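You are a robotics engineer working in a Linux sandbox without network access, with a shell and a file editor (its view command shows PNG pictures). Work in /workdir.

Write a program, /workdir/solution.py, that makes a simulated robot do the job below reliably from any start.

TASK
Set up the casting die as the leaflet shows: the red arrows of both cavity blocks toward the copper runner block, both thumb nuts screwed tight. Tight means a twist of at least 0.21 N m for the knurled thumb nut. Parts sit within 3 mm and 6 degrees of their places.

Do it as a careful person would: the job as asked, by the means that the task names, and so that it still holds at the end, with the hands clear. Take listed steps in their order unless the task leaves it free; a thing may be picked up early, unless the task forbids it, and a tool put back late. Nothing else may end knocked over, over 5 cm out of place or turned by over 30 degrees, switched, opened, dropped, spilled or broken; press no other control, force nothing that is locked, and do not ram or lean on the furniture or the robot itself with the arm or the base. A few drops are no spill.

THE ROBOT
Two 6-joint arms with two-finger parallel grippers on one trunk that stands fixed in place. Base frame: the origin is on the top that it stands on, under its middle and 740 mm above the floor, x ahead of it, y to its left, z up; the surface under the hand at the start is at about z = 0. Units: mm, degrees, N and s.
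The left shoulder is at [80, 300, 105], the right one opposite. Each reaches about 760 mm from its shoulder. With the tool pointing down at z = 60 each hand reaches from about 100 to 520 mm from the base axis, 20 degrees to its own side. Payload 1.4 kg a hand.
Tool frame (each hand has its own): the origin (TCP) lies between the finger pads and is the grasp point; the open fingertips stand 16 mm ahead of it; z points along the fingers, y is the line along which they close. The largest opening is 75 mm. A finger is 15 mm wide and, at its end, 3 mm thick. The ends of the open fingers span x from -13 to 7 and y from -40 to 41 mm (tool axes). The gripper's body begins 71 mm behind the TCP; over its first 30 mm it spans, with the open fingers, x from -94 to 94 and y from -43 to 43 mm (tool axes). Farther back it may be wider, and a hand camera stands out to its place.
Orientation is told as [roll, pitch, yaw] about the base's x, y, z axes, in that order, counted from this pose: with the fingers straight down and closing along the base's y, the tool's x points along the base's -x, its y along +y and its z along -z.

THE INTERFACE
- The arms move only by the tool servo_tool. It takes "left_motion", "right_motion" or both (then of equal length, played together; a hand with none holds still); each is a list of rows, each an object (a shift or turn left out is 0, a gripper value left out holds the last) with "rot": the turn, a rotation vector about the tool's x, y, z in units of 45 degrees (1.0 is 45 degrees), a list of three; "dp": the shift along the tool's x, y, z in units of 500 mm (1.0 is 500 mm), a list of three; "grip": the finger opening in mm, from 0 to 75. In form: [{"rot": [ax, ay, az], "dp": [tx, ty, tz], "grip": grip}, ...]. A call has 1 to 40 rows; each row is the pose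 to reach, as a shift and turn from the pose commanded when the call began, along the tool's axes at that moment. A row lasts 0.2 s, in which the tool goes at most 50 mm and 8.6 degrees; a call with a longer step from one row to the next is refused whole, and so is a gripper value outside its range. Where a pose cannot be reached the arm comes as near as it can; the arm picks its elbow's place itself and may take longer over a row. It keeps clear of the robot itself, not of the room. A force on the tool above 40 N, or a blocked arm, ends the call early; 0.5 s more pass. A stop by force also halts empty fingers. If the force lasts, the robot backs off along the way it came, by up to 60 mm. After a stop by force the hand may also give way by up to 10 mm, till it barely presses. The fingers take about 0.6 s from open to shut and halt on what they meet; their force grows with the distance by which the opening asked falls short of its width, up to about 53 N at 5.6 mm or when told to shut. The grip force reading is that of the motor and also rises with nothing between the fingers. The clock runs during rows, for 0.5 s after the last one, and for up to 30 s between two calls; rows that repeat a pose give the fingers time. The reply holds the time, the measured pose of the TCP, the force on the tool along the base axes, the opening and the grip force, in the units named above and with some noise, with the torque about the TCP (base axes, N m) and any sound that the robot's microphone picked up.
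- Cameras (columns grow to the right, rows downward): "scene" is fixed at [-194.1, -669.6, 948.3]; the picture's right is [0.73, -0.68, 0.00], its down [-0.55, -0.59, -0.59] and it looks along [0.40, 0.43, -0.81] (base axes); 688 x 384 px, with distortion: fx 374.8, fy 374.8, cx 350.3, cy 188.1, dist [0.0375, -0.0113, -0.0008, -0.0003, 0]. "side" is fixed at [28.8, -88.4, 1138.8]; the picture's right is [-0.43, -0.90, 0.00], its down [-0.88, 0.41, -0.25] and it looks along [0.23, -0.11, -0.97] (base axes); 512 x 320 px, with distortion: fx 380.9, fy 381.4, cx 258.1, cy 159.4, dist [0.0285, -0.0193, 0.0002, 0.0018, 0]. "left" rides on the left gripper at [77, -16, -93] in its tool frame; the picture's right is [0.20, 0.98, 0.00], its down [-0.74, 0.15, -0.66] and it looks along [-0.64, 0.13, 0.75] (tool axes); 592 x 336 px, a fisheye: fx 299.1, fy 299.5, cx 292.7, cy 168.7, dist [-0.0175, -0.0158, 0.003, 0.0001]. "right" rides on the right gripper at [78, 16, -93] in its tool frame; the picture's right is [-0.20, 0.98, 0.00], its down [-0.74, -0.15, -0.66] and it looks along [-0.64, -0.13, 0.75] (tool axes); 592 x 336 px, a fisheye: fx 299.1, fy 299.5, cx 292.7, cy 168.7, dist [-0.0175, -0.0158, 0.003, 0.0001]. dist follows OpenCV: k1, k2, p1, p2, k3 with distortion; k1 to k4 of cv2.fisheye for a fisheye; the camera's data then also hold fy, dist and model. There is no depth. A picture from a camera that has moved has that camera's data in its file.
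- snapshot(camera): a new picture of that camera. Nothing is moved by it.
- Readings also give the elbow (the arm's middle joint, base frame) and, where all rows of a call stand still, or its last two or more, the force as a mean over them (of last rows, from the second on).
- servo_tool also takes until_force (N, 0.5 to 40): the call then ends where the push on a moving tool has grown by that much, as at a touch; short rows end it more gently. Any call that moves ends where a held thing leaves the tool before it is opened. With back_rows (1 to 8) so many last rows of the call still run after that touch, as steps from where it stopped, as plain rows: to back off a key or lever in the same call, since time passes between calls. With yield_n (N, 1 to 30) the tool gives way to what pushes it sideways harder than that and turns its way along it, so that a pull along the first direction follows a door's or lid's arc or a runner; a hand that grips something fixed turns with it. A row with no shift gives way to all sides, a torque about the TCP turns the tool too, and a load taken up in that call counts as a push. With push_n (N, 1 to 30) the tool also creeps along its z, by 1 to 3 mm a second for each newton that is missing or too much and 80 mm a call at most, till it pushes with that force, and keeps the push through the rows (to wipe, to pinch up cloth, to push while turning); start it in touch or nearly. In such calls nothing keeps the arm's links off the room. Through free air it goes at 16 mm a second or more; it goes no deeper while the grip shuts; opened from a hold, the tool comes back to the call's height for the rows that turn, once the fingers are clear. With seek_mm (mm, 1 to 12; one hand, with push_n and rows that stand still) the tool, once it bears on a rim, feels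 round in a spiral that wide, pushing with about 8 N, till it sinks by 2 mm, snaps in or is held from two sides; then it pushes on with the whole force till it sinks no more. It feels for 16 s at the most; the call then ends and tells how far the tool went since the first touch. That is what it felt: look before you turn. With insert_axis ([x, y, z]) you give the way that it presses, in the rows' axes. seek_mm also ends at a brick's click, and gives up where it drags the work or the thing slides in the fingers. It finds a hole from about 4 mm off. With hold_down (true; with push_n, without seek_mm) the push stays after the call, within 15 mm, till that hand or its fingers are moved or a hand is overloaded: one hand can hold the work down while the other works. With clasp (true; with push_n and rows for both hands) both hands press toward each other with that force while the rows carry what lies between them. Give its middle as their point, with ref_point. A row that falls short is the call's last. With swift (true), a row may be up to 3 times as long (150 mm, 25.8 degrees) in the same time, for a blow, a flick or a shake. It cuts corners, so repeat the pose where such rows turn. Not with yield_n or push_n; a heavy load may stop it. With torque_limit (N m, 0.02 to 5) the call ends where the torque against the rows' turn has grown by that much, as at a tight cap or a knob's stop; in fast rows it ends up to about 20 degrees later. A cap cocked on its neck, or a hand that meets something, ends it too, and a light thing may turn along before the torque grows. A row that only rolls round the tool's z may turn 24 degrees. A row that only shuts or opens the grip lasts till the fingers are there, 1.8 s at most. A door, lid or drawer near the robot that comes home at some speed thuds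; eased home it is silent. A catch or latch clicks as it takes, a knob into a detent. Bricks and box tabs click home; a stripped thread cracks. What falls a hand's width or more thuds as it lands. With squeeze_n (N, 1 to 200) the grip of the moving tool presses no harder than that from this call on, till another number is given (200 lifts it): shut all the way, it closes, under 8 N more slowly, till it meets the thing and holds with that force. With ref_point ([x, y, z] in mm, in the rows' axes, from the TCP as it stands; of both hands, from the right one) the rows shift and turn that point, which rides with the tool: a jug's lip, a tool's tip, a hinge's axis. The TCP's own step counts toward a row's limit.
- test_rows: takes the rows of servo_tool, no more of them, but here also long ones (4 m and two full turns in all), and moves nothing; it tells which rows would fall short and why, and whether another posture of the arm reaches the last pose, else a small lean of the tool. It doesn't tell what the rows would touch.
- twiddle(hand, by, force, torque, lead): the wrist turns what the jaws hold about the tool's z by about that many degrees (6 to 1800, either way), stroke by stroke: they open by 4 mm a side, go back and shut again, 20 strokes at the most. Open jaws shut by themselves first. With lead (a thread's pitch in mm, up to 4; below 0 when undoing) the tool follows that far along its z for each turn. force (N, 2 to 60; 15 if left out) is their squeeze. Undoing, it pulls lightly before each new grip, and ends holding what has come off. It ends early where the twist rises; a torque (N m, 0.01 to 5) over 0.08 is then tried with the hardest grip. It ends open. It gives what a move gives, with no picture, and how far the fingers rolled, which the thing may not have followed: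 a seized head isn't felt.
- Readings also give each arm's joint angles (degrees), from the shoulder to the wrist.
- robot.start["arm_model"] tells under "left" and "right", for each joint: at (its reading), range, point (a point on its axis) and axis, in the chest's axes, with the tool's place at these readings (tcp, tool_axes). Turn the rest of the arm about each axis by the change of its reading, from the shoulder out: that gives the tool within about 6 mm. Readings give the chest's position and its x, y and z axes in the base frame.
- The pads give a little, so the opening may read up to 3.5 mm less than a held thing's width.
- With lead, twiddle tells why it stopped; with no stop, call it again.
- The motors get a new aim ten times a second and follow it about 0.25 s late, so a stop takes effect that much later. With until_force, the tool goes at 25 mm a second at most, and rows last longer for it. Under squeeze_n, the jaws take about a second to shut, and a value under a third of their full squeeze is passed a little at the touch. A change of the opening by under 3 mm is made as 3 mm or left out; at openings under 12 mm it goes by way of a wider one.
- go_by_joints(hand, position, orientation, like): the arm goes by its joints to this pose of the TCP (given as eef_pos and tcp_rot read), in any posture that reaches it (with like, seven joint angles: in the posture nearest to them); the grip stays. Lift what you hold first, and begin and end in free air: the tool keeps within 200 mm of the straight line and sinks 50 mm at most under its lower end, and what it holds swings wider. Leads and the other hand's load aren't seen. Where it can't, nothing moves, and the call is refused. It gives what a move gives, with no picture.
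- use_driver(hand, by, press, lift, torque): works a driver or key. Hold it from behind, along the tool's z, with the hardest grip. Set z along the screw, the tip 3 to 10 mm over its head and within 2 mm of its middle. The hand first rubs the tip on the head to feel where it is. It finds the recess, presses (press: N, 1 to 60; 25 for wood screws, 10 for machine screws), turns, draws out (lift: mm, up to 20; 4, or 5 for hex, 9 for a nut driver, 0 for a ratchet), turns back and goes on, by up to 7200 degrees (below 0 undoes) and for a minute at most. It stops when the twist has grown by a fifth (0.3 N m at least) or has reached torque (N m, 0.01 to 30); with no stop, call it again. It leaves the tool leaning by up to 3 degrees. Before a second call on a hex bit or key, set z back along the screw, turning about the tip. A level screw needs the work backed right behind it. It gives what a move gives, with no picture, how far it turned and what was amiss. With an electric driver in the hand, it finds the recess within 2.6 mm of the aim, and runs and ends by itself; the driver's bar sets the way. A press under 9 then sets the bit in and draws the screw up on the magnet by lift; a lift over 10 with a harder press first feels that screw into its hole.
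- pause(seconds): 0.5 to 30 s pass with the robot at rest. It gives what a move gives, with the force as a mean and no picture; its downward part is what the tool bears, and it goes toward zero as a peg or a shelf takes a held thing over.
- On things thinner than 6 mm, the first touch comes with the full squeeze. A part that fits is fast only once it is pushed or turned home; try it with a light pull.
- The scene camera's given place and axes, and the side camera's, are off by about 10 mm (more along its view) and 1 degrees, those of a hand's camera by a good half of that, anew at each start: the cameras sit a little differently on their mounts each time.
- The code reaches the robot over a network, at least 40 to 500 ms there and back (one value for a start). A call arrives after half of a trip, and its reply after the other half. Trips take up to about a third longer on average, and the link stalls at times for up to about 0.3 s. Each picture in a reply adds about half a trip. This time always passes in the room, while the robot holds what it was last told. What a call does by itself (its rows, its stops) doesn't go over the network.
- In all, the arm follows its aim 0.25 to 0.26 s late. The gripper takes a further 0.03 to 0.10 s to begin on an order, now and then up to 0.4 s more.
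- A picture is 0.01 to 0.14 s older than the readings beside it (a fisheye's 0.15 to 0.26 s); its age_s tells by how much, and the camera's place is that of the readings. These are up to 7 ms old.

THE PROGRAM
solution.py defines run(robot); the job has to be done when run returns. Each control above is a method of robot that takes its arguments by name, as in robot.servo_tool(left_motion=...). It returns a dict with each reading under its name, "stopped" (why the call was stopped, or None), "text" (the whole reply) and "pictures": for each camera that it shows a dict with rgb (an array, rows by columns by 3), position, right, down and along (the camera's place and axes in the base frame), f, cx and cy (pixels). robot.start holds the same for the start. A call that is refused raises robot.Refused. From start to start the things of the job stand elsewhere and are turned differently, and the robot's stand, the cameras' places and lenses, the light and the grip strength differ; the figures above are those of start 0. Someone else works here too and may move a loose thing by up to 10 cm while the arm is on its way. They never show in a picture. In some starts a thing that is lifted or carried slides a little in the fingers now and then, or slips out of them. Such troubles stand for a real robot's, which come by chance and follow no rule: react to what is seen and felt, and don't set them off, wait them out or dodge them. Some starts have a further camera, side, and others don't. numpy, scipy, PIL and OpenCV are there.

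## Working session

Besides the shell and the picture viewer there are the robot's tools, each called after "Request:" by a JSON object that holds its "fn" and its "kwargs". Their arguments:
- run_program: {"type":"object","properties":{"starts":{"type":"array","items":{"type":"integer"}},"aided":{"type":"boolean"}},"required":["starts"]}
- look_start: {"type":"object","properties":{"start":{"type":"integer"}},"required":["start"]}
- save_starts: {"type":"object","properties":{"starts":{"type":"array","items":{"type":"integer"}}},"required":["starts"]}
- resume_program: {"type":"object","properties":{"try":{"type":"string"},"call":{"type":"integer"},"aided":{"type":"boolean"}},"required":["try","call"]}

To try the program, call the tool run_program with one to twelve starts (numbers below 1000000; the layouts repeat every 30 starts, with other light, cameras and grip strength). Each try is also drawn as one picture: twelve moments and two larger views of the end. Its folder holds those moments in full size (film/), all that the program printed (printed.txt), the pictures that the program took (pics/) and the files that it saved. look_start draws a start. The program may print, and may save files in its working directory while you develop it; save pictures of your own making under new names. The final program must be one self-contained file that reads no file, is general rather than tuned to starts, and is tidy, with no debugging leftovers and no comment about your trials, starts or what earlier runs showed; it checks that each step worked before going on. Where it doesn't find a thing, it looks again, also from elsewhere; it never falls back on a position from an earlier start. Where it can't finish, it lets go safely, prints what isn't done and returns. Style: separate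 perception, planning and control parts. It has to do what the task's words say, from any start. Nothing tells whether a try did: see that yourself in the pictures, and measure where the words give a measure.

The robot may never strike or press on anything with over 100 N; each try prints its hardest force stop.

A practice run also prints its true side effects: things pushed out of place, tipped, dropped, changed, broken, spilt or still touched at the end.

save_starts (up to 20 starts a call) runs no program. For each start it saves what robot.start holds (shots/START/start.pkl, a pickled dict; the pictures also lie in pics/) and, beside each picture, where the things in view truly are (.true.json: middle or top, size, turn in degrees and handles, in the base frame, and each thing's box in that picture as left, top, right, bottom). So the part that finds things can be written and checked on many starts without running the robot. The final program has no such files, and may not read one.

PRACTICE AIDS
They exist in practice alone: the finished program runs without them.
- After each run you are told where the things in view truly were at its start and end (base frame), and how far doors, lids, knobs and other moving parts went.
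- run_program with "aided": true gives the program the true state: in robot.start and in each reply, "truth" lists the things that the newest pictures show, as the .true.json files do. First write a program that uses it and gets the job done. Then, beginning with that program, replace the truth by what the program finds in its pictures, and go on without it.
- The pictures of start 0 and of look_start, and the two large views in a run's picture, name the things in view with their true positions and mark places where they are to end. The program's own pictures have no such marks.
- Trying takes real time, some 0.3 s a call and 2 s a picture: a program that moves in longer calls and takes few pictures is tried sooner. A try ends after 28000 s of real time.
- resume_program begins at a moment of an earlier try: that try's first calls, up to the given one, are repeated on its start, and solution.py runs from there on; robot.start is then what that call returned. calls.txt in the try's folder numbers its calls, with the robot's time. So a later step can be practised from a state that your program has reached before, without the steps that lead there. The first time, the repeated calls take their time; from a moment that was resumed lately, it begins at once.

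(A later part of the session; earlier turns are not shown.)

View /workdir/v/a.png

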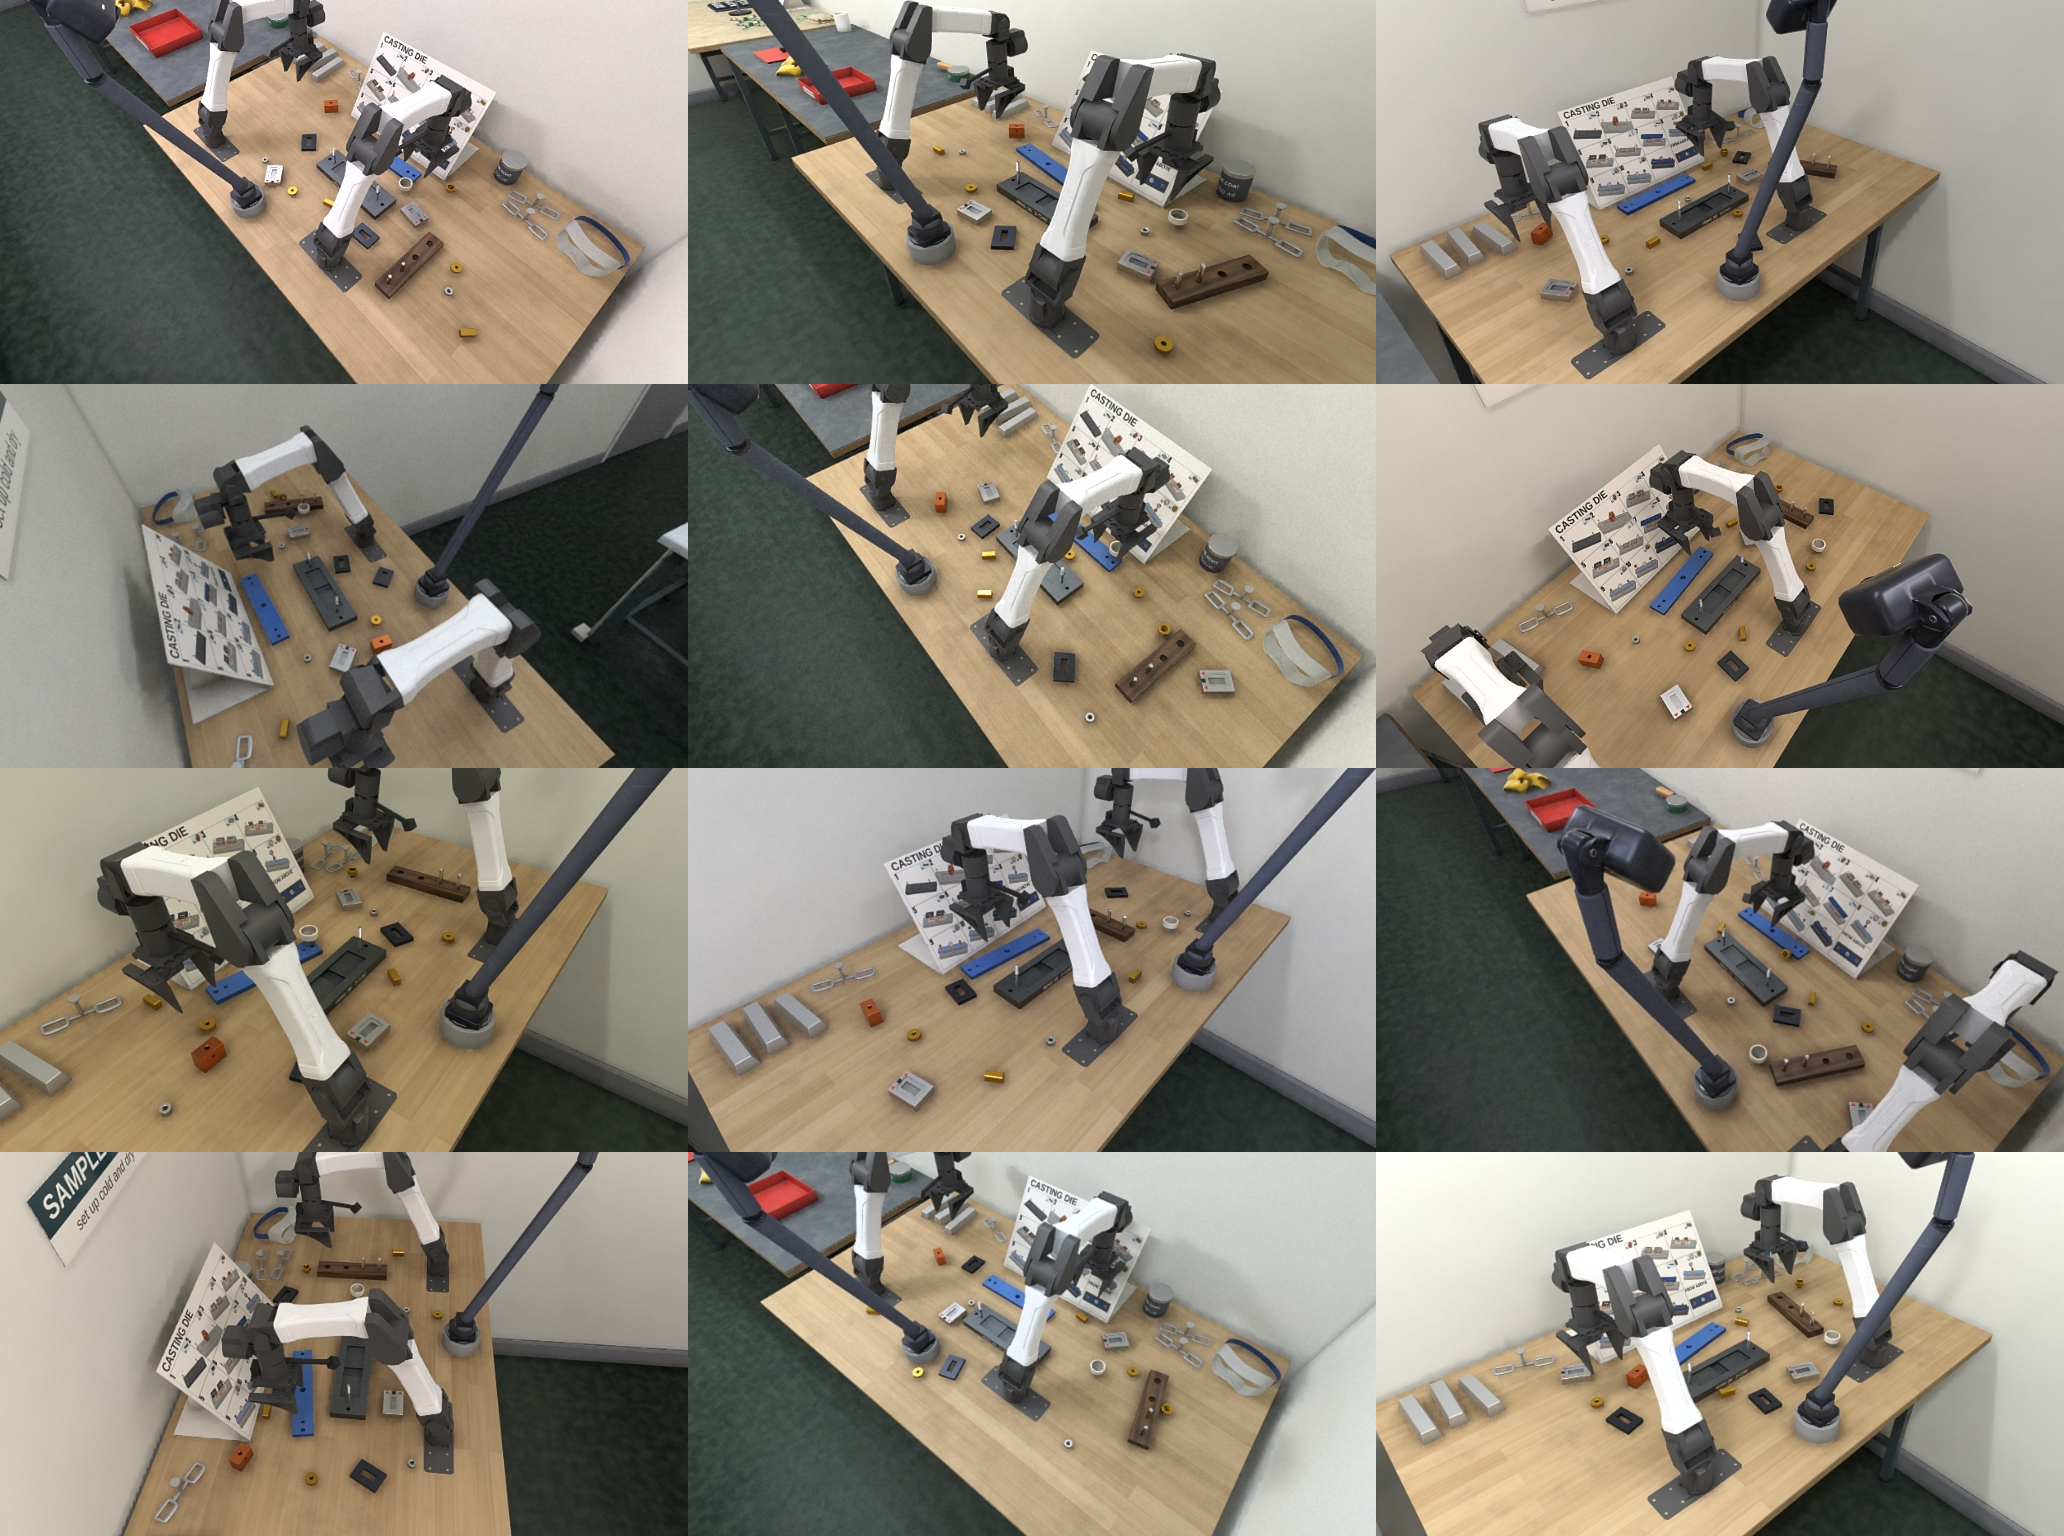

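View /workdir/v/b.png

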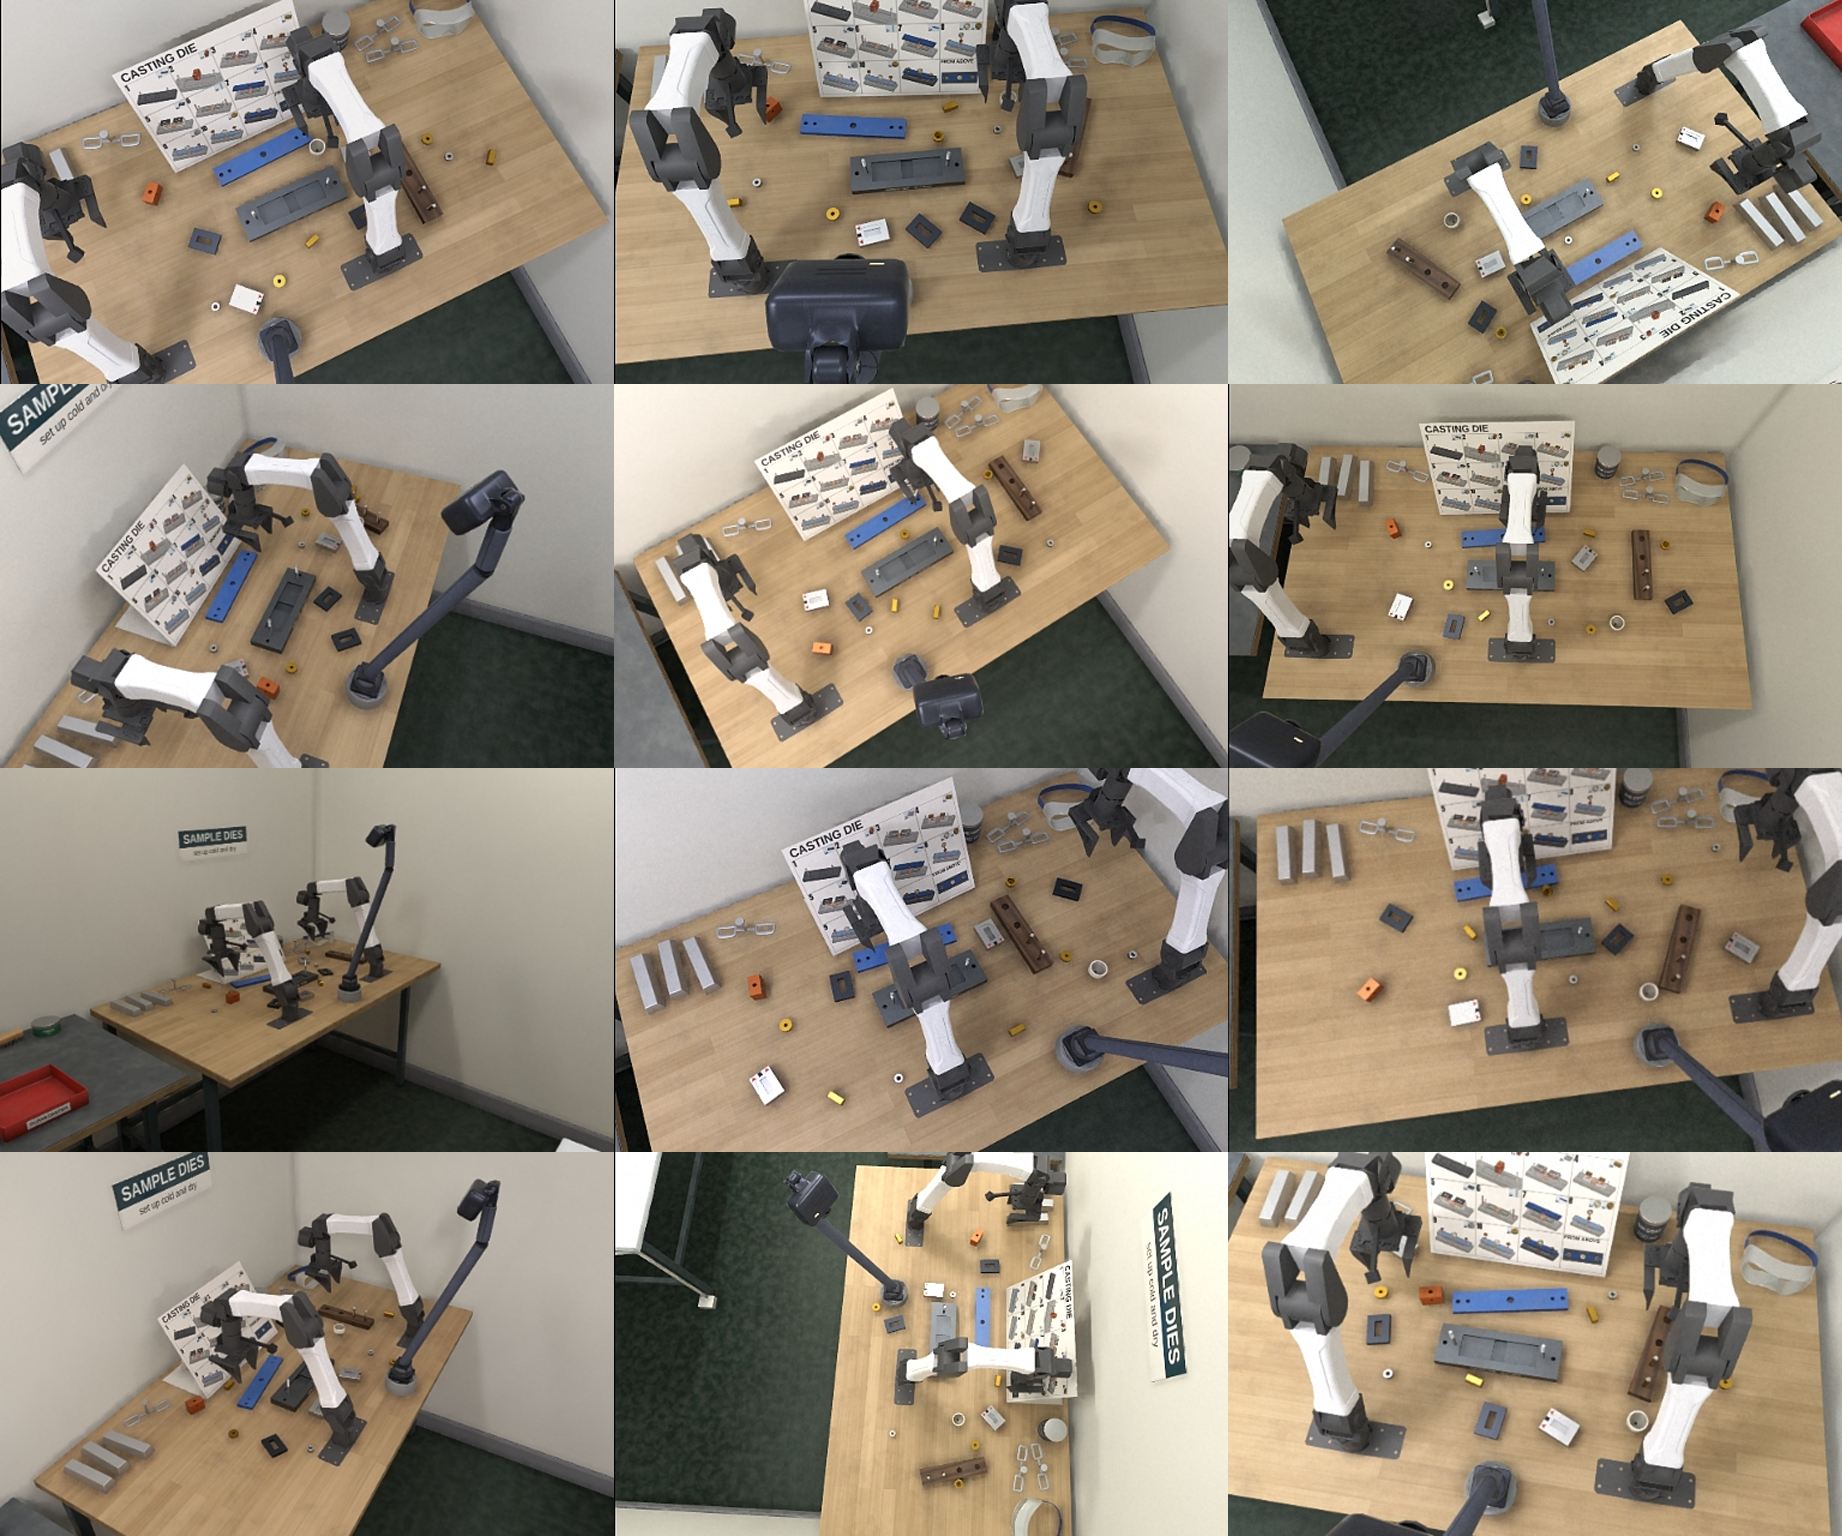

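Request:
{"fn": "save_starts", "kwargs": {"starts": [20,21,22,23,24,25,26,27,28,29]}}

```text
shots/20: start.pkl, pics/000_scene.true.json, pics/000_right.true.json, pics/000_left.true.json, pics/000_side.true.json
shots/21: start.pkl, pics/000_scene.true.json, pics/000_right.true.json, pics/000_left.true.json, pics/000_side.true.json
shots/22: start.pkl, pics/000_scene.true.json, pics/000_right.true.json, pics/000_left.true.json, pics/000_side.true.json
shots/23: start.pkl, pics/000_scene.true.json, pics/000_right.true.json, pics/000_left.true.json, pics/000_side.true.json
shots/24: start.pkl, pics/000_scene.true.json, pics/000_right.true.json, pics/000_left.true.json, pics/000_side.true.json
shots/25: start.pkl, pics/000_scene.true.json, pics/000_right.true.json, pics/000_left.true.json, pics/000_side.true.json
shots/26: start.pkl, pics/000_scene.true.json, pics/000_right.true.json, pics/000_left.true.json, pics/000_side.true.json
shots/27: start.pkl, pics/000_scene.true.json, pics/000_right.true.json, pics/000_left.true.json, pics/000_side.true.json
shots/28: start.pkl, pics/000_scene.true.json, pics/000_right.true.json, pics/000_left.true.json, pics/000_side.true.json
shots/29: start.pkl, pics/000_scene.true.json, pics/000_right.true.json, pics/000_left.true.json, pics/000_side.true.json
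```

```bash
cd /workdir; cat > t_list.py <<'E'
import json,glob,pickle,numpy as np
for s in range(30):
    fs=sorted(glob.glob(f'shots/{s}/pics/*true.json'))
    if not fs: continue
    T=json.load(open(fs[0]))['things']
    st=pickle.load(open(f'shots/{s}/start.pkl','rb'))
    print(s,len(T),list(st['pictures']),' '.join(f"{t['name'].split()[-1][:4] if t['name'].split()[-1]!='block' else t['name'][:4]}({t['centre'][0]:.0f},{t['centre'][1]:.0f},{t['yaw']:.0f})" for t in T))
E
python3 t_list.py
```

```text
0 16 ['scene', 'right', 'left', 'side'] copp(453,148,-128) cavi(116,35,-134) core(176,-165,108) cove(289,75,-130) wash(132,109,-5) cavi(335,-363,-98) core(179,-675,140) cove(181,-315,-87) wash(227,-579,31) pill(125,-462,-89) pill(174,-462,-89) plat(435,-146,-87) bush(484,-377,-4) cone(387,-278,3) nut(122,-53,122) nut(293,-552,-122)
1 16 ['scene', 'right', 'left', 'side'] copp(484,273,47) cavi(136,31,99) core(241,356,-88) cove(133,-86,-136) wash(289,301,78) cavi(274,-348,-77) core(454,-184,-73) cove(152,-213,54) wash(378,-294,-66) pill(265,-440,-114) pill(311,-460,-114) plat(422,65,81) bush(367,-144,50) cone(451,-330,121) nut(191,121,-100) nut(151,-487,11)
2 16 ['scene', 'right', 'left', 'side'] copp(504,234,27) cavi(284,311,-145) core(273,43,-86) cove(94,-143,-32) wash(227,155,12) cavi(322,-389,-95) core(473,-343,92) cove(435,-472,-61) wash(370,-167,-124) pill(165,-594,-64) pill(210,-572,-64) plat(460,-124,-90) bush(494,-445,-123) cone(163,-428,131) nut(377,128,-141) nut(207,-213,171)
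3 16 ['scene', 'right', 'left', 'side'] copp(229,85,-97) cavi(334,72,-138) core(530,162,-121) cove(92,-125,41) wash(416,24,-97) cavi(250,-441,172) core(251,-697,-87) cove(183,-237,-110) wash(328,-406,5) pill(128,-566,-107) pill(175,-581,-107) plat(464,-191,-88) bush(230,-653,-17) cone(189,-538,144) nut(198,7,73) nut(368,-544,139)
4 16 ['scene', 'right', 'left', 'side'] copp(188,178,-38) cavi(324,128,73) core(190,-60,144) cove(242,32,-173) wash(166,41,162) cavi(393,-682,142) core(110,-154,140) cove(143,-434,-133) wash(111,-558,93) pill(232,-567,-91) pill(282,-567,-91) plat(436,-173,-88) bush(395,-518,0) cone(464,-279,-109) nut(365,-199,173) nut(427,-403,-70)
5 16 ['scene', 'right', 'left', 'side'] copp(428,117,116) cavi(179,68,162) core(159,-185,132) cove(125,-95,-10) wash(381,4,153) cavi(345,-487,-38) core(430,-505,73) cove(215,-773,-61) wash(144,-387,106) pill(245,-665,-90) pill(295,-665,-90) plat(413,-231,-84) bush(392,-739,68) cone(143,-579,-57) nut(251,-69,-111) nut(124,-505,-23)
6 16 ['scene', 'right', 'left', 'side'] copp(344,334,-2) cavi(143,120,85) core(547,302,1) cove(186,244,108) wash(325,449,-119) cavi(437,-224,-39) core(185,-40,-36) cove(261,-173,-28) wash(354,-217,162) pill(222,-409,-86) pill(272,-405,-86) plat(428,95,-107) bush(503,-334,-23) cone(404,-26,-164) nut(408,282,128) nut(155,-228,-177)
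7 16 ['scene', 'right', 'left', 'side'] copp(466,620,-101) cavi(235,670,12) core(143,542,34) cove(384,433,-11) wash(122,399,163) cavi(349,41,-178) core(102,102,-88) cove(377,-216,-135) wash(144,-257,21) pill(232,-35,-89) pill(282,-35,-89) plat(412,250,-97) bush(458,-85,95) cone(145,-146,76) nut(349,589,85) nut(212,-105,-151)
8 16 ['scene', 'right', 'left', 'side'] copp(216,659,43) cavi(132,441,-85) core(332,409,35) cove(395,591,-127) wash(181,169,0) cavi(207,-254,48) core(360,42,-143) cove(269,44,-50) wash(481,-251,-38) pill(148,-69,-115) pill(193,-90,-115) plat(454,304,-86) bush(421,203,86) cone(125,-4,-128) nut(229,443,143) nut(408,-108,111)
9 16 ['scene', 'right', 'left', 'side'] copp(519,413,158) cavi(174,228,-89) core(489,278,91) cove(221,425,151) wash(123,385,-154) cavi(163,39,-162) core(189,-365,3) cove(522,-138,-109) wash(153,-108,-167) pill(245,-265,-90) pill(295,-265,-90) plat(410,206,-80) bush(476,-257,155) cone(304,-159,110) nut(348,447,152) nut(62,-95,-35)
10 16 ['scene', 'right', 'left', 'side'] copp(296,239,153) cavi(145,23,178) core(1,225,-59) cove(349,131,3) wash(215,11,-87) cavi(369,-429,135) core(384,-300,82) cove(8,-112,19) wash(28,-499,48) pill(157,-630,-76) pill(206,-619,-76) plat(326,-88,-90) bush(258,-649,149) cone(250,-441,82) nut(-63,-52,5) nut(310,-522,-173)
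11 16 ['scene', 'right', 'left', 'side'] copp(394,216,-165) cavi(513,321,63) core(213,81,76) cove(298,317,-167) wash(199,268,-87) cavi(142,-114,67) core(410,-153,27) cove(134,30,-8) wash(467,-192,60) pill(257,-279,-104) pill(306,-291,-104) plat(415,38,-79) bush(444,-438,-47) cone(176,-270,146) nut(386,336,93) nut(295,-451,-10)
12 16 ['scene', 'right', 'left', 'side'] copp(311,314,-144) cavi(139,401,31) core(464,-54,69) cove(168,69,119) wash(157,210,-168) cavi(149,-56,62) core(571,-243,55) cove(464,-382,167) wash(28,-140,-86) pill(203,-388,-109) pill(250,-404,-109) plat(397,-7,-88) bush(500,-274,174) cone(247,-224,-44) nut(379,356,-150) nut(372,-278,-6)
13 16 ['scene', 'right', 'left', 'side'] copp(282,578,174) cavi(118,493,-67) core(179,183,-86) cove(418,385,-140) wash(181,384,5) cavi(162,-74,72) core(141,85,-89) cove(252,-82,96) wash(382,3,-82) pill(310,-246,-70) pill(357,-230,-70) plat(449,158,-96) bush(284,-353,-76) cone(360,-343,127) nut(285,327,172) nut(193,55,-146)
14 16 ['scene', 'right', 'left', 'side'] copp(188,-126,148) cavi(90,90,117) core(467,-283,67) cove(210,22,107) wash(212,-53,-11) cavi(272,-478,36) core(430,-454,-145) cove(450,-747,165) wash(204,-474,179) pill(245,-665,-90) pill(295,-665,-90) plat(393,-239,-97) bush(120,-566,11) cone(268,-595,-159) nut(343,42,147) nut(111,-533,69)
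15 16 ['scene', 'right', 'left', 'side'] copp(205,105,-137) cavi(350,99,20) core(322,163,165) cove(70,-97,109) wash(427,230,154) cavi(116,-466,-174) core(438,-562,-125) cove(341,-450,62) wash(294,-667,30) pill(230,-548,-88) plat(398,-250,79) bush(423,-400,-73) cone(198,-439,-168) nut(444,84,132) nut(368,-648,59) bols(285,-160,-90)
16 16 ['scene', 'right', 'left', 'side'] copp(124,-26,45) cavi(320,48,1) core(390,18,-91) cove(230,-31,5) wash(447,140,77) cavi(369,-523,-41) core(417,-610,100) cove(140,-405,-136) wash(111,-610,-70) pill(241,-678,-100) pill(290,-687,-100) plat(431,-237,-106) bush(161,-531,119) cone(255,-572,-104) nut(119,-160,-49) nut(277,-441,-156)
17 16 ['scene', 'right', 'left', 'side'] copp(335,37,-146) cavi(141,31,167) core(464,161,-144) cove(309,297,-124) wash(375,100,8) cavi(86,-137,14) core(299,-679,-155) cove(511,-422,43) wash(176,-251,-21) pill(200,-556,-75) pill(248,-543,-75) plat(422,-166,-74) bush(296,-434,-42) cone(386,-424,-118) nut(186,121,-12) nut(127,-639,98)
18 16 ['scene', 'right', 'left', 'side'] copp(297,79,-29) cavi(179,167,140) core(376,168,167) cove(398,87,-168) wash(79,-179,-69) cavi(385,-477,164) core(40,-546,167) cove(400,-759,51) wash(484,-657,146) pill(209,-662,-91) pill(259,-663,-91) plat(398,-192,-82) bush(417,-292,7) cone(271,-490,-95) nut(449,14,-70) nut(382,-590,41)
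19 16 ['scene', 'right', 'left', 'side'] copp(262,216,-66) cavi(367,236,-103) core(135,32,-128) cove(326,347,65) wash(286,277,149) cavi(176,-473,164) core(144,-33,15) cove(61,-102,-36) wash(378,54,-122) pill(286,-430,-72) pill(334,-414,-72) plat(438,26,-91) bush(360,-172,-150) cone(482,-282,63) nut(407,402,-86) nut(245,-134,-56)
20 16 ['scene', 'right', 'left', 'side'] copp(260,644,-127) cavi(375,577,48) core(44,488,171) cove(205,499,97) wash(329,419,105) cavi(265,17,-2) core(138,82,-46) cove(477,-31,-48) wash(343,-69,-145) pill(296,-185,-93) pill(346,-188,-93) plat(392,292,88) bush(423,91,-149) cone(183,-7,-146) nut(425,670,31) nut(357,21,-118)
21 16 ['scene', 'right', 'left', 'side'] copp(139,113,27) cavi(266,282,72) core(496,307,92) cove(375,311,-7) wash(183,426,121) cavi(169,-67,-78) core(507,-381,77) cove(426,-493,-144) wash(427,-250,114) pill(239,-366,-89) pill(289,-365,-89) plat(422,21,80) bush(473,-461,-160) cone(170,-389,-116) nut(155,370,105) nut(390,-297,84)
22 16 ['scene', 'right', 'left', 'side'] copp(408,357,37) cavi(408,510,-82) core(309,471,-12) cove(106,92,-17) wash(228,414,-133) cavi(458,-131,-40) core(540,-165,-166) cove(203,-75,72) wash(325,-356,63) pill(253,-281,-84) pill(302,-276,-84) plat(435,146,-92) bush(165,-211,69) cone(336,-178,48) nut(530,470,-166) nut(361,-45,43)
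23 16 ['scene', 'right', 'left', 'side'] copp(355,391,2) cavi(209,206,-115) core(-18,93,107) cove(339,273,64) wash(129,265,17) cavi(121,-60,146) core(367,-239,136) cove(-34,-363,97) wash(524,-247,25) pill(250,-428,-94) pill(300,-431,-94) plat(366,-3,-102) bush(146,-224,11) cone(345,-332,-85) nut(157,73,-91) nut(90,-143,160)
24 16 ['scene', 'right', 'left', 'side'] copp(427,219,81) cavi(160,8,12) core(314,166,4) cove(519,251,-150) wash(212,317,114) cavi(407,-275,4) core(368,-132,47) cove(394,-449,55) wash(153,-195,135) pill(146,-525,-53) pill(186,-495,-53) plat(452,-49,93) bush(196,-347,1) cone(406,-376,-87) nut(218,114,-35) nut(43,-131,144)
25 16 ['scene', 'right', 'left', 'side'] copp(431,443,172) cavi(140,476,173) core(200,629,-102) cove(342,529,-145) wash(447,581,156) cavi(131,78,137) core(253,113,60) cove(20,-139,1) wash(367,75,70) pill(272,-150,-89) pill(322,-149,-89) plat(395,253,86) bush(292,-60,47) cone(416,205,-75) nut(245,537,-33) nut(370,14,-152)
26 16 ['scene', 'right', 'left', 'side'] copp(406,249,58) cavi(46,126,-143) core(512,320,121) cove(258,159,117) wash(260,319,-3) cavi(238,-244,15) core(342,-314,-176) cove(116,-47,146) wash(380,-520,45) pill(271,-458,-90) pill(321,-457,-90) plat(411,-90,78) cone(323,-378,-38) nut(145,92,-55) nut(160,-141,67) stan(356,-457,-90)
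27 16 ['scene', 'right', 'left', 'side'] copp(279,397,-141) cavi(101,144,-78) core(374,418,-77) cove(308,236,-97) wash(514,417,-114) cavi(336,-289,-160) core(192,-105,162) cove(111,-146,87) wash(353,-447,-171) pill(252,-374,-89) pill(302,-372,-89) plat(385,25,95) bush(251,-214,-39) cone(342,-206,-111) nut(405,314,-73) nut(496,-188,6)
28 16 ['scene', 'right', 'left', 'side'] copp(250,698,-156) cavi(190,259,83) core(443,501,108) cove(237,456,-13) wash(226,569,-154) cavi(140,10,-111) core(212,-203,-64) cove(494,-1,-25) wash(131,217,-123) pill(310,-168,-90) pill(360,-167,-90) plat(417,296,-93) bush(367,8,28) cone(370,97,-105) nut(409,566,-145) nut(428,-96,101)
29 16 ['scene', 'right', 'left', 'side'] copp(263,404,-119) cavi(179,219,-88) core(434,390,-55) cove(392,539,-20) wash(370,392,-104) cavi(112,72,-40) core(114,-160,13) cove(395,-52,157) wash(134,-6,-48) pill(271,-325,-68) pill(318,-307,-68) plat(403,190,84) bush(372,-193,96) cone(408,128,145) nut(278,525,-145) nut(485,-172,78)
```

```bash
cd /workdir; python3 - <<'E'
import json,glob
seen=set()
for f in sorted(glob.glob('shots/*/pics/*true.json')):
    d=json.load(open(f))
    for k in d:
        if k not in('time_s','things'): print(k,d[k])
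    for t in d['things']:
        key=(t['name'],tuple(t['size']),tuple(sorted(t.keys())))
        if key not in seen:
            seen.add(key); print(f,t)
E
python3 - <<'E'
import pickle,numpy as np
for s in range(30):
    st=pickle.load(open(f'/workdir/shots/{s}/start.pkl','rb'))
    print(s,st['left_eef_pos'],st['left_tcp_rot'],st['right_eef_pos'],st['right_tcp_rot'])
    for c in ['scene','side','left','right']:
        p=st['pictures'][c]
        print('   ',c,p['position'],p['along'],p['rgb'].shape,p['f'],p['cx'],p['cy'],p['dist'],p['model'])
    if s>7: break
E
```

```text
shots/0/pics/000_left.true.json {'name': 'copper runner block', 'centre': [453.0, 148.0, 19.0], 'size': [28.0, 50.0, 38.0], 'yaw': -128.0, 'tilt': 0, 'foot_top_z': [0.0, 38.0], 'box': [67, 70, 139, 157]}
shots/0/pics/000_left.true.json {'name': 'cavity block', 'centre': [116.0, 35.0, 10.0], 'size': [70.0, 50.0, 20.0], 'yaw': -134.0, 'tilt': 0, 'foot_top_z': [0.0, 20.0]}
shots/0/pics/000_left.true.json {'name': 'slot core', 'centre': [176.0, -165.0, 10.0], 'size': [37.0, 15.0, 19.0], 'yaw': 108.0, 'tilt': 0, 'foot_top_z': [0.0, 19.0]}
shots/0/pics/000_left.true.json {'name': 'cover block', 'centre': [289.0, 75.0, 6.0], 'size': [69.0, 50.0, 12.0], 'yaw': -130.0, 'tilt': 0, 'foot_top_z': [0.0, 12.0], 'box': [-1, -119, 110, 2]}
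shots/0/pics/000_left.true.json {'name': 'thick washer', 'centre': [132.0, 109.0, 6.0], 'size': [18.0, 18.0, 12.0], 'yaw': -5.0, 'tilt': 0, 'foot_top_z': [0.0, 12.0]}
shots/0/pics/000_left.true.json {'name': 'cover block', 'centre': [181.0, -315.0, 6.0], 'size': [69.0, 50.0, 12.0], 'yaw': -87.0, 'tilt': 0, 'foot_top_z': [0.0, 12.0]}
shots/0/pics/000_left.true.json {'name': 'guide pillar', 'centre': [125.0, -462.0, 35.0], 'size': [10.0, 10.0, 62.0], 'yaw': -89.0, 'tilt': 0, 'foot_top_z': [4.0, 66.0]}
shots/0/pics/000_left.true.json {'name': 'clamp plate', 'centre': [435.0, -146.0, 6.0], 'size': [264.0, 52.0, 12.0], 'yaw': -87.0, 'tilt': 0, 'foot_top_z': [0.0, 12.0], 'box': [-29, 37, 18, 113]}
shots/0/pics/000_left.true.json {'name': 'sprue bush', 'centre': [484.0, -377.0, 12.0], 'size': [28.0, 28.0, 24.0], 'yaw': -4.0, 'tilt': 0, 'foot_top_z': [0.0, 24.0]}
shots/0/pics/000_left.true.json {'name': 'pouring cone', 'centre': [387.0, -278.0, 18.0], 'size': [42.0, 42.0, 36.0], 'yaw': 3.0, 'tilt': 0, 'foot_top_z': [0.0, 36.0]}
shots/0/pics/000_left.true.json {'name': 'knurled thumb nut', 'centre': [122.0, -53.0, 7.0], 'size': [29.0, 29.0, 14.0], 'yaw': 122.0, 'tilt': 0, 'foot_top_z': [0.0, 14.0]}
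shots/0/pics/000_right.true.json {'name': 'cavity block', 'centre': [335.0, -363.0, 10.0], 'size': [70.0, 50.0, 20.0], 'yaw': -98.0, 'tilt': 0, 'foot_top_z': [0.0, 20.0], 'box': [97, -34, 228, 64]}
shots/0/pics/000_right.true.json {'name': 'sprue bush', 'centre': [484.0, -377.0, 12.0], 'size': [28.0, 28.0, 24.0], 'yaw': -4.0, 'tilt': 0, 'foot_top_z': [0.0, 24.0], 'box': [208, 162, 234, 197]}
shots/0/pics/000_right.true.json {'name': 'pouring cone', 'centre': [387.0, -278.0, 18.0], 'size': [42.0, 42.0, 36.0], 'yaw': 3.0, 'tilt': 0, 'foot_top_z': [0.0, 36.0], 'box': [269, 18, 338, 85]}
shots/0/pics/000_right.true.json {'name': 'knurled thumb nut', 'centre': [293.0, -552.0, 7.0], 'size': [29.0, 29.0, 14.0], 'yaw': -122.0, 'tilt': 0, 'foot_top_z': [0.0, 14.0], 'box': [-6, 40, 26, 84]}
shots/0/pics/000_scene.true.json {'name': 'slot core', 'centre': [176.0, -165.0, 10.0], 'size': [37.0, 15.0, 19.0], 'yaw': 108.0, 'tilt': 0, 'foot_top_z': [0.0, 19.0], 'box': [323, 198, 334, 208]}
shots/0/pics/000_scene.true.json {'name': 'thick washer', 'centre': [132.0, 109.0, 6.0], 'size': [18.0, 18.0, 12.0], 'yaw': -5.0, 'tilt': 0, 'foot_top_z': [0.0, 12.0], 'box': [261, 157, 269, 164]}
shots/0/pics/000_scene.true.json {'name': 'guide pillar', 'centre': [125.0, -462.0, 35.0], 'size': [10.0, 10.0, 62.0], 'yaw': -89.0, 'tilt': 0, 'foot_top_z': [4.0, 66.0], 'box': [387, 274, 392, 285]}
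shots/1/pics/000_right.true.json {'name': 'copper runner block', 'centre': [484.0, 273.0, 19.0], 'size': [28.0, 50.0, 38.0], 'yaw': 47.0, 'tilt': 0, 'foot_top_z': [0.0, 38.0]}
shots/14/pics/000_left.true.json {'name': 'clamp plate', 'centre': [393.0, -239.0, 6.0], 'size': [264.0, 52.0, 12.0], 'yaw': -97.0, 'tilt': 0, 'foot_top_z': [0.0, 12.0]}
shots/15/pics/000_left.true.json {'name': 'die bolster', 'centre': [285.0, -160.0, 45.0], 'size': [270.0, 90.0, 90.0], 'yaw': -90.0, 'tilt': 0, 'foot_top_z': [0.0, 90.0]}
shots/15/pics/000_right.true.json {'name': 'die bolster', 'centre': [285.0, -160.0, 45.0], 'size': [270.0, 90.0, 90.0], 'yaw': -90.0, 'tilt': 0, 'foot_top_z': [0.0, 90.0], 'box': [204, -154, 603, 53]}
shots/26/pics/000_left.true.json {'name': 'wooden pin stand', 'centre': [356.0, -457.0, 11.0], 'size': [52.0, 220.0, 22.0], 'yaw': -90.0, 'tilt': 0, 'foot_top_z': [0.0, 22.0]}
shots/26/pics/000_right.true.json {'name': 'wooden pin stand', 'centre': [356.0, -457.0, 11.0], 'size': [52.0, 220.0, 22.0], 'yaw': -90.0, 'tilt': 0, 'foot_top_z': [0.0, 22.0], 'box': [-23, -125, 216, 165]}
0 [398.6, 293.7, 113.7] [-0.8, 0.5, 0.3] [397.7, -294.6, 122.2] [0.7, 1.2, -0.4]
    scene [-194.1 -669.6  948.3] [ 0.399   0.4307 -0.8095] (384, 688, 3) 374.8 350.3 188.1 [ 0.0375 -0.0113 -0.0008 -0.0003  0.    ] radial
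    side [  28.8  -88.4 1138.8] [ 0.2268 -0.107  -0.968 ] (320, 512, 3) 380.9 258.1 159.4 [ 0.0285 -0.0193  0.0002  0.0018  0.    ] radial
    left [321.7 279.6 208.9] [ 0.635   0.1271 -0.762 ] (336, 592, 3) 299.1 292.7 168.7 [-0.0175 -0.0158  0.003   0.0001] fisheye
    right [ 321.8 -278.8  217. ] [ 0.6267 -0.1281 -0.7686] (336, 592, 3) 299.1 292.7 168.7 [-0.0175 -0.0158  0.003   0.0001] fisheye
1 [397.0, 294.0, 114.5] [-0.7, 0.8, 0.3] [397.6, -295.3, 122.2] [0.7, 1.2, 0.8]
    scene [-307.9 -666.9  633.7] [ 0.5623  0.5915 -0.5779] (384, 688, 3) 416.0 350.3 188.1 [ 0.0375 -0.0113 -0.0008 -0.0003  0.    ] radial
    side [-168.6  -63.6 1011.4] [ 0.3761 -0.0373 -0.9258] (320, 512, 3) 381.4 258.1 159.4 [ 0.0285 -0.0193  0.0002  0.0018  0.    ] radial
    left [321.  277.8 209.8] [ 0.6309  0.1263 -0.7655] (336, 592, 3) 299.1 292.7 168.7 [-0.0175 -0.0158  0.003   0.0001] fisheye
    right [ 321.8 -282.1  217.2] [ 0.6278 -0.1159 -0.7697] (336, 592, 3) 299.1 292.7 168.7 [-0.0175 -0.0158  0.003   0.0001] fisheye
2 [398.2, 294.7, 120.2] [-0.6, 0.5, 0.3] [398.0, -294.9, 124.0] [0.5, 0.7, -0.4]
    scene [-633.   683.   855.9] [ 0.5971 -0.5981 -0.5346] (384, 688, 3) 520.9 350.3 188.1 [ 0.0375 -0.0113 -0.0008 -0.0003  0.    ] radial
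    side [ 483.1 -318.2 1099.7] [-0.2373  0.1341 -0.9621] (320, 512, 3) 320.4 258.1 159.4 [ 0.0285 -0.0193  0.0002  0.0018  0.    ] radial
    left [322.2 278.1 215.7] [ 0.6352  0.13   -0.7614] (336, 592, 3) 299.1 292.7 168.7 [-0.0175 -0.0158  0.003   0.0001] fisheye
    right [ 322.4 -279.8  218.1] [ 0.6322 -0.1289 -0.7639] (336, 592, 3) 299.1 292.7 168.7 [-0.0175 -0.0158  0.003   0.0001] fisheye
3 [398.8, 294.5, 121.4] [-0.5, 0.3, 0.2] [397.8, -295.2, 122.1] [0.5, 1.2, -0.4]
    scene [517.3 464.5 820.6] [-0.3001 -0.5903 -0.7494] (384, 688, 3) 344.4 350.3 188.1 [ 0.0375 -0.0113 -0.0008 -0.0003  0.    ] radial
    side [ -91.6  600.6 1201.7] [ 0.2207 -0.5889 -0.7775] (320, 512, 3) 427.6 258.1 159.4 [ 0.0285 -0.0193  0.0002  0.0018  0.    ] radial
    left [320.6 278.3 216. ] [ 0.6379  0.128  -0.7594] (336, 592, 3) 299.1 292.7 168.7 [-0.0175 -0.0158  0.003   0.0001] fisheye
    right [ 321.9 -280.2  216.7] [ 0.6248 -0.1318 -0.7695] (336, 592, 3) 299.1 292.7 168.7 [-0.0175 -0.0158  0.003   0.0001] fisheye
4 [397.5, 294.7, 114.3] [-0.6, 0.8, 0.3] [397.6, -295.0, 122.0] [0.4, 1.2, -0.4]
    scene [-137.1 -674.5 1007.9] [ 0.329   0.4055 -0.8528] (384, 688, 3) 434.5 350.3 188.1 [ 0.0375 -0.0113 -0.0008 -0.0003  0.    ] radial
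    side [-123.2   25.1 1476.5] [ 0.226  -0.1351 -0.9647] (320, 512, 3) 426.1 258.1 159.4 [ 0.0285 -0.0193  0.0002  0.0018  0.    ] radial
    left [321.7 278.4 209.7] [ 0.6323  0.1303 -0.7636] (336, 592, 3) 299.1 292.7 168.7 [-0.0175 -0.0158  0.003   0.0001] fisheye
    right [ 322.5 -279.7  216.8] [ 0.6258 -0.1298 -0.7692] (336, 592, 3) 299.1 292.7 168.7 [-0.0175 -0.0158  0.003   0.0001] fisheye
5 [397.4, 294.0, 114.8] [-0.8, 0.7, 0.2] [398.0, -295.2, 121.8] [0.6, 1.1, 0.6]
    scene [-113.   264.4 1019. ] [ 0.3478 -0.4819 -0.8043] (384, 688, 3) 399.7 350.3 188.1 [ 0.0375 -0.0113 -0.0008 -0.0003  0.    ] radial
    side [ -23.7 -351.2 1188.8] [ 0.2564  0.0064 -0.9665] (320, 512, 3) 332.2 258.1 159.4 [ 0.0285 -0.0193  0.0002  0.0018  0.    ] radial
    left [320.1 278.9 209.8] [ 0.633   0.1262 -0.7638] (336, 592, 3) 299.1 292.7 168.7 [-0.0175 -0.0158  0.003   0.0001] fisheye
    right [ 321.6 -281.   216.6] [ 0.6288 -0.1181 -0.7684] (336, 592, 3) 299.1 292.7 168.7 [-0.0175 -0.0158  0.003   0.0001] fisheye
6 [398.5, 294.5, 110.8] [-0.6, 0.6, 0.3] [399.0, -294.8, 127.3] [0.6, 1.0, -0.2]
    scene [-225.6  654.3  726.1] [ 0.4395 -0.6269 -0.6434] (384, 688, 3) 512.7 350.3 188.1 [ 0.0375 -0.0113 -0.0008 -0.0003  0.    ] radial
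    side [-1132.2  1620.1   830. ] [ 0.6101 -0.7266 -0.316 ] (320, 512, 3) 427.6 258.1 159.4 [ 0.0285 -0.0193  0.0002  0.0018  0.    ] radial
    left [322.9 279.1 205.7] [ 0.635   0.1284 -0.7617] (336, 592, 3) 299.1 292.7 168.7 [-0.0175 -0.0158  0.003   0.0001] fisheye
    right [ 323.8 -279.3  222. ] [ 0.6304 -0.1286 -0.7655] (336, 592, 3) 299.1 292.7 168.7 [-0.0175 -0.0158  0.003   0.0001] fisheye
7 [397.7, 294.4, 114.5] [-0.5, 0.7, 0.2] [398.3, -293.9, 122.2] [0.7, 1.0, -0.3]
    scene [-256.9  835.3  712.6] [ 0.5367 -0.5552 -0.6354] (384, 688, 3) 414.9 350.3 188.1 [ 0.0375 -0.0113 -0.0008 -0.0003  0.    ] radial
    side [ -51.   410.1 1075.6] [ 0.3539 -0.1689 -0.9199] (320, 512, 3) 383.1 258.1 159.4 [ 0.0285 -0.0193  0.0002  0.0018  0.    ] radial
    left [321.  278.  209.7] [ 0.6349  0.1259 -0.7623] (336, 592, 3) 299.1 292.7 168.7 [-0.0175 -0.0158  0.003   0.0001] fisheye
    right [ 322.5 -279.1  216.8] [ 0.6292 -0.1284 -0.7666] (336, 592, 3) 299.1 292.7 168.7 [-0.0175 -0.0158  0.003   0.0001] fisheye
8 [397.9, 294.2, 110.9] [-0.7, 0.4, 0.2] [398.7, -294.2, 121.8] [0.6, 1.0, -0.4]
    scene [-260.5 -336.8  896.2] [ 0.4162  0.5329 -0.7368] (384, 688, 3) 415.8 350.3 188.1 [ 0.0375 -0.0113 -0.0008 -0.0003  0.    ] radial
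    side [ -23.8  285.3 1155.9] [ 0.2285 -0.0286 -0.9731] (320, 512, 3) 397.7 258.1 159.4 [ 0.0285 -0.0193  0.0002  0.0018  0.    ] radial
    left [320.3 278.9 205.6] [ 0.6365  0.1262 -0.7609] (336, 592, 3) 299.1 292.7 168.7 [-0.0175 -0.0158  0.003   0.0001] fisheye
    right [ 322.5 -279.1  216.4] [ 0.6284 -0.1302 -0.7669] (336, 592, 3) 299.1 292.7 168.7 [-0.0175 -0.0158  0.003   0.0001] fisheye
```

```bash
cd /workdir; cat > lib0.py <<'E'
import numpy as np, pickle, os
from scipy.spatial.transform import Rotation as Rot
R0=np.diag([-1.,1,-1])
def rpy2R(r): return Rot.from_euler('xyz',r,degrees=True).as_matrix()@R0
def R2rpy(R): return Rot.from_matrix(R@R0).as_euler('xyz',degrees=True)
class Arm:
    def __init__(s,robot,side):
        s.r=robot;s.side=side;s.last=robot.start
        s.p=np.array(robot.start[side+'_eef_pos'],float);s.R=rpy2R(robot.start[side+'_tcp_rot'])
    def rows(s,p,R,step=40,rstep=7.5,grip=None,hold=0):
        d=s.R.T@(np.array(p,float)-s.p); rv=Rot.from_matrix(s.R.T@R).as_rotvec(degrees=True)
        n=max(1,int(np.ceil(max(np.linalg.norm(d)/step,np.linalg.norm(rv)/rstep))))
        rows=[dict(dp=(d*k/n/500).tolist(),rot=(rv*k/n/45).tolist()) for k in range(1,n+1)]
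        rows+= [dict(rows[-1]) for _ in range(hold)]
        if grip is not None:
            for r in rows: r['grip']=grip
        return rows
    def go(s,p,rpy=None,grip=None,hold=0,step=40,**kw):
        R=s.R if rpy is None else rpy2R(rpy)
        rows=s.rows(p,R,grip=grip,hold=hold,step=step)
        o=s.r.servo_tool(**{s.side+'_motion':rows},**kw)
        s.p=np.array(p,float);s.R=R;s.last=o
        print(s.side,'cmd',np.round(p,1),np.round(R2rpy(R),1),'got',o[s.side+'_eef_pos'],o[s.side+'_tcp_rot'],'F',o[s.side+'_contact_force'],'J',o[s.side+'_joint angles'],'gap',o[s.side+'_finger_gap'],o['stopped'],list(o['pictures']),o['time_s'])
        return o
E
cat > solution.py <<'E'
import sys,os
sys.path.insert(0,'/workdir')
from lib0 import *
def run(robot):
    print(os.getcwd(), [m for m in dir(robot) if not m.startswith('_')])
    L=Arm(robot,'left');R=Arm(robot,'right')
    o=L.go([380,294,220],[0,0,0])
    print(o['text'])
    for p,r in [([420,130,260],[0,-50,-10]),([450,130,260],[0,-50,-10]),([450,130,200],[0,-50,-10]),([430,130,140],[0,-50,-10]),([430,30,140],[0,-50,-10]),([450,30,200],[0,-50,-10]),([450,30,260],[0,-50,-10]),([380,294,220],[0,0,0])]:
        o=L.go(p,r)
        o=robot.snapshot(camera='left')
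    print(o['text'])
    o=R.go([380,-294,220],[0,0,0])
    for p,r in [([420,-90,260],[0,-50,10]),([450,-90,260],[0,-50,10]),([450,-90,200],[0,-50,10]),([430,-90,140],[0,-50,10]),([380,-294,220],[0,0,0])]:
        o=R.go(p,r)
        o=robot.snapshot(camera='right')
E
```

```text
(no output)
```

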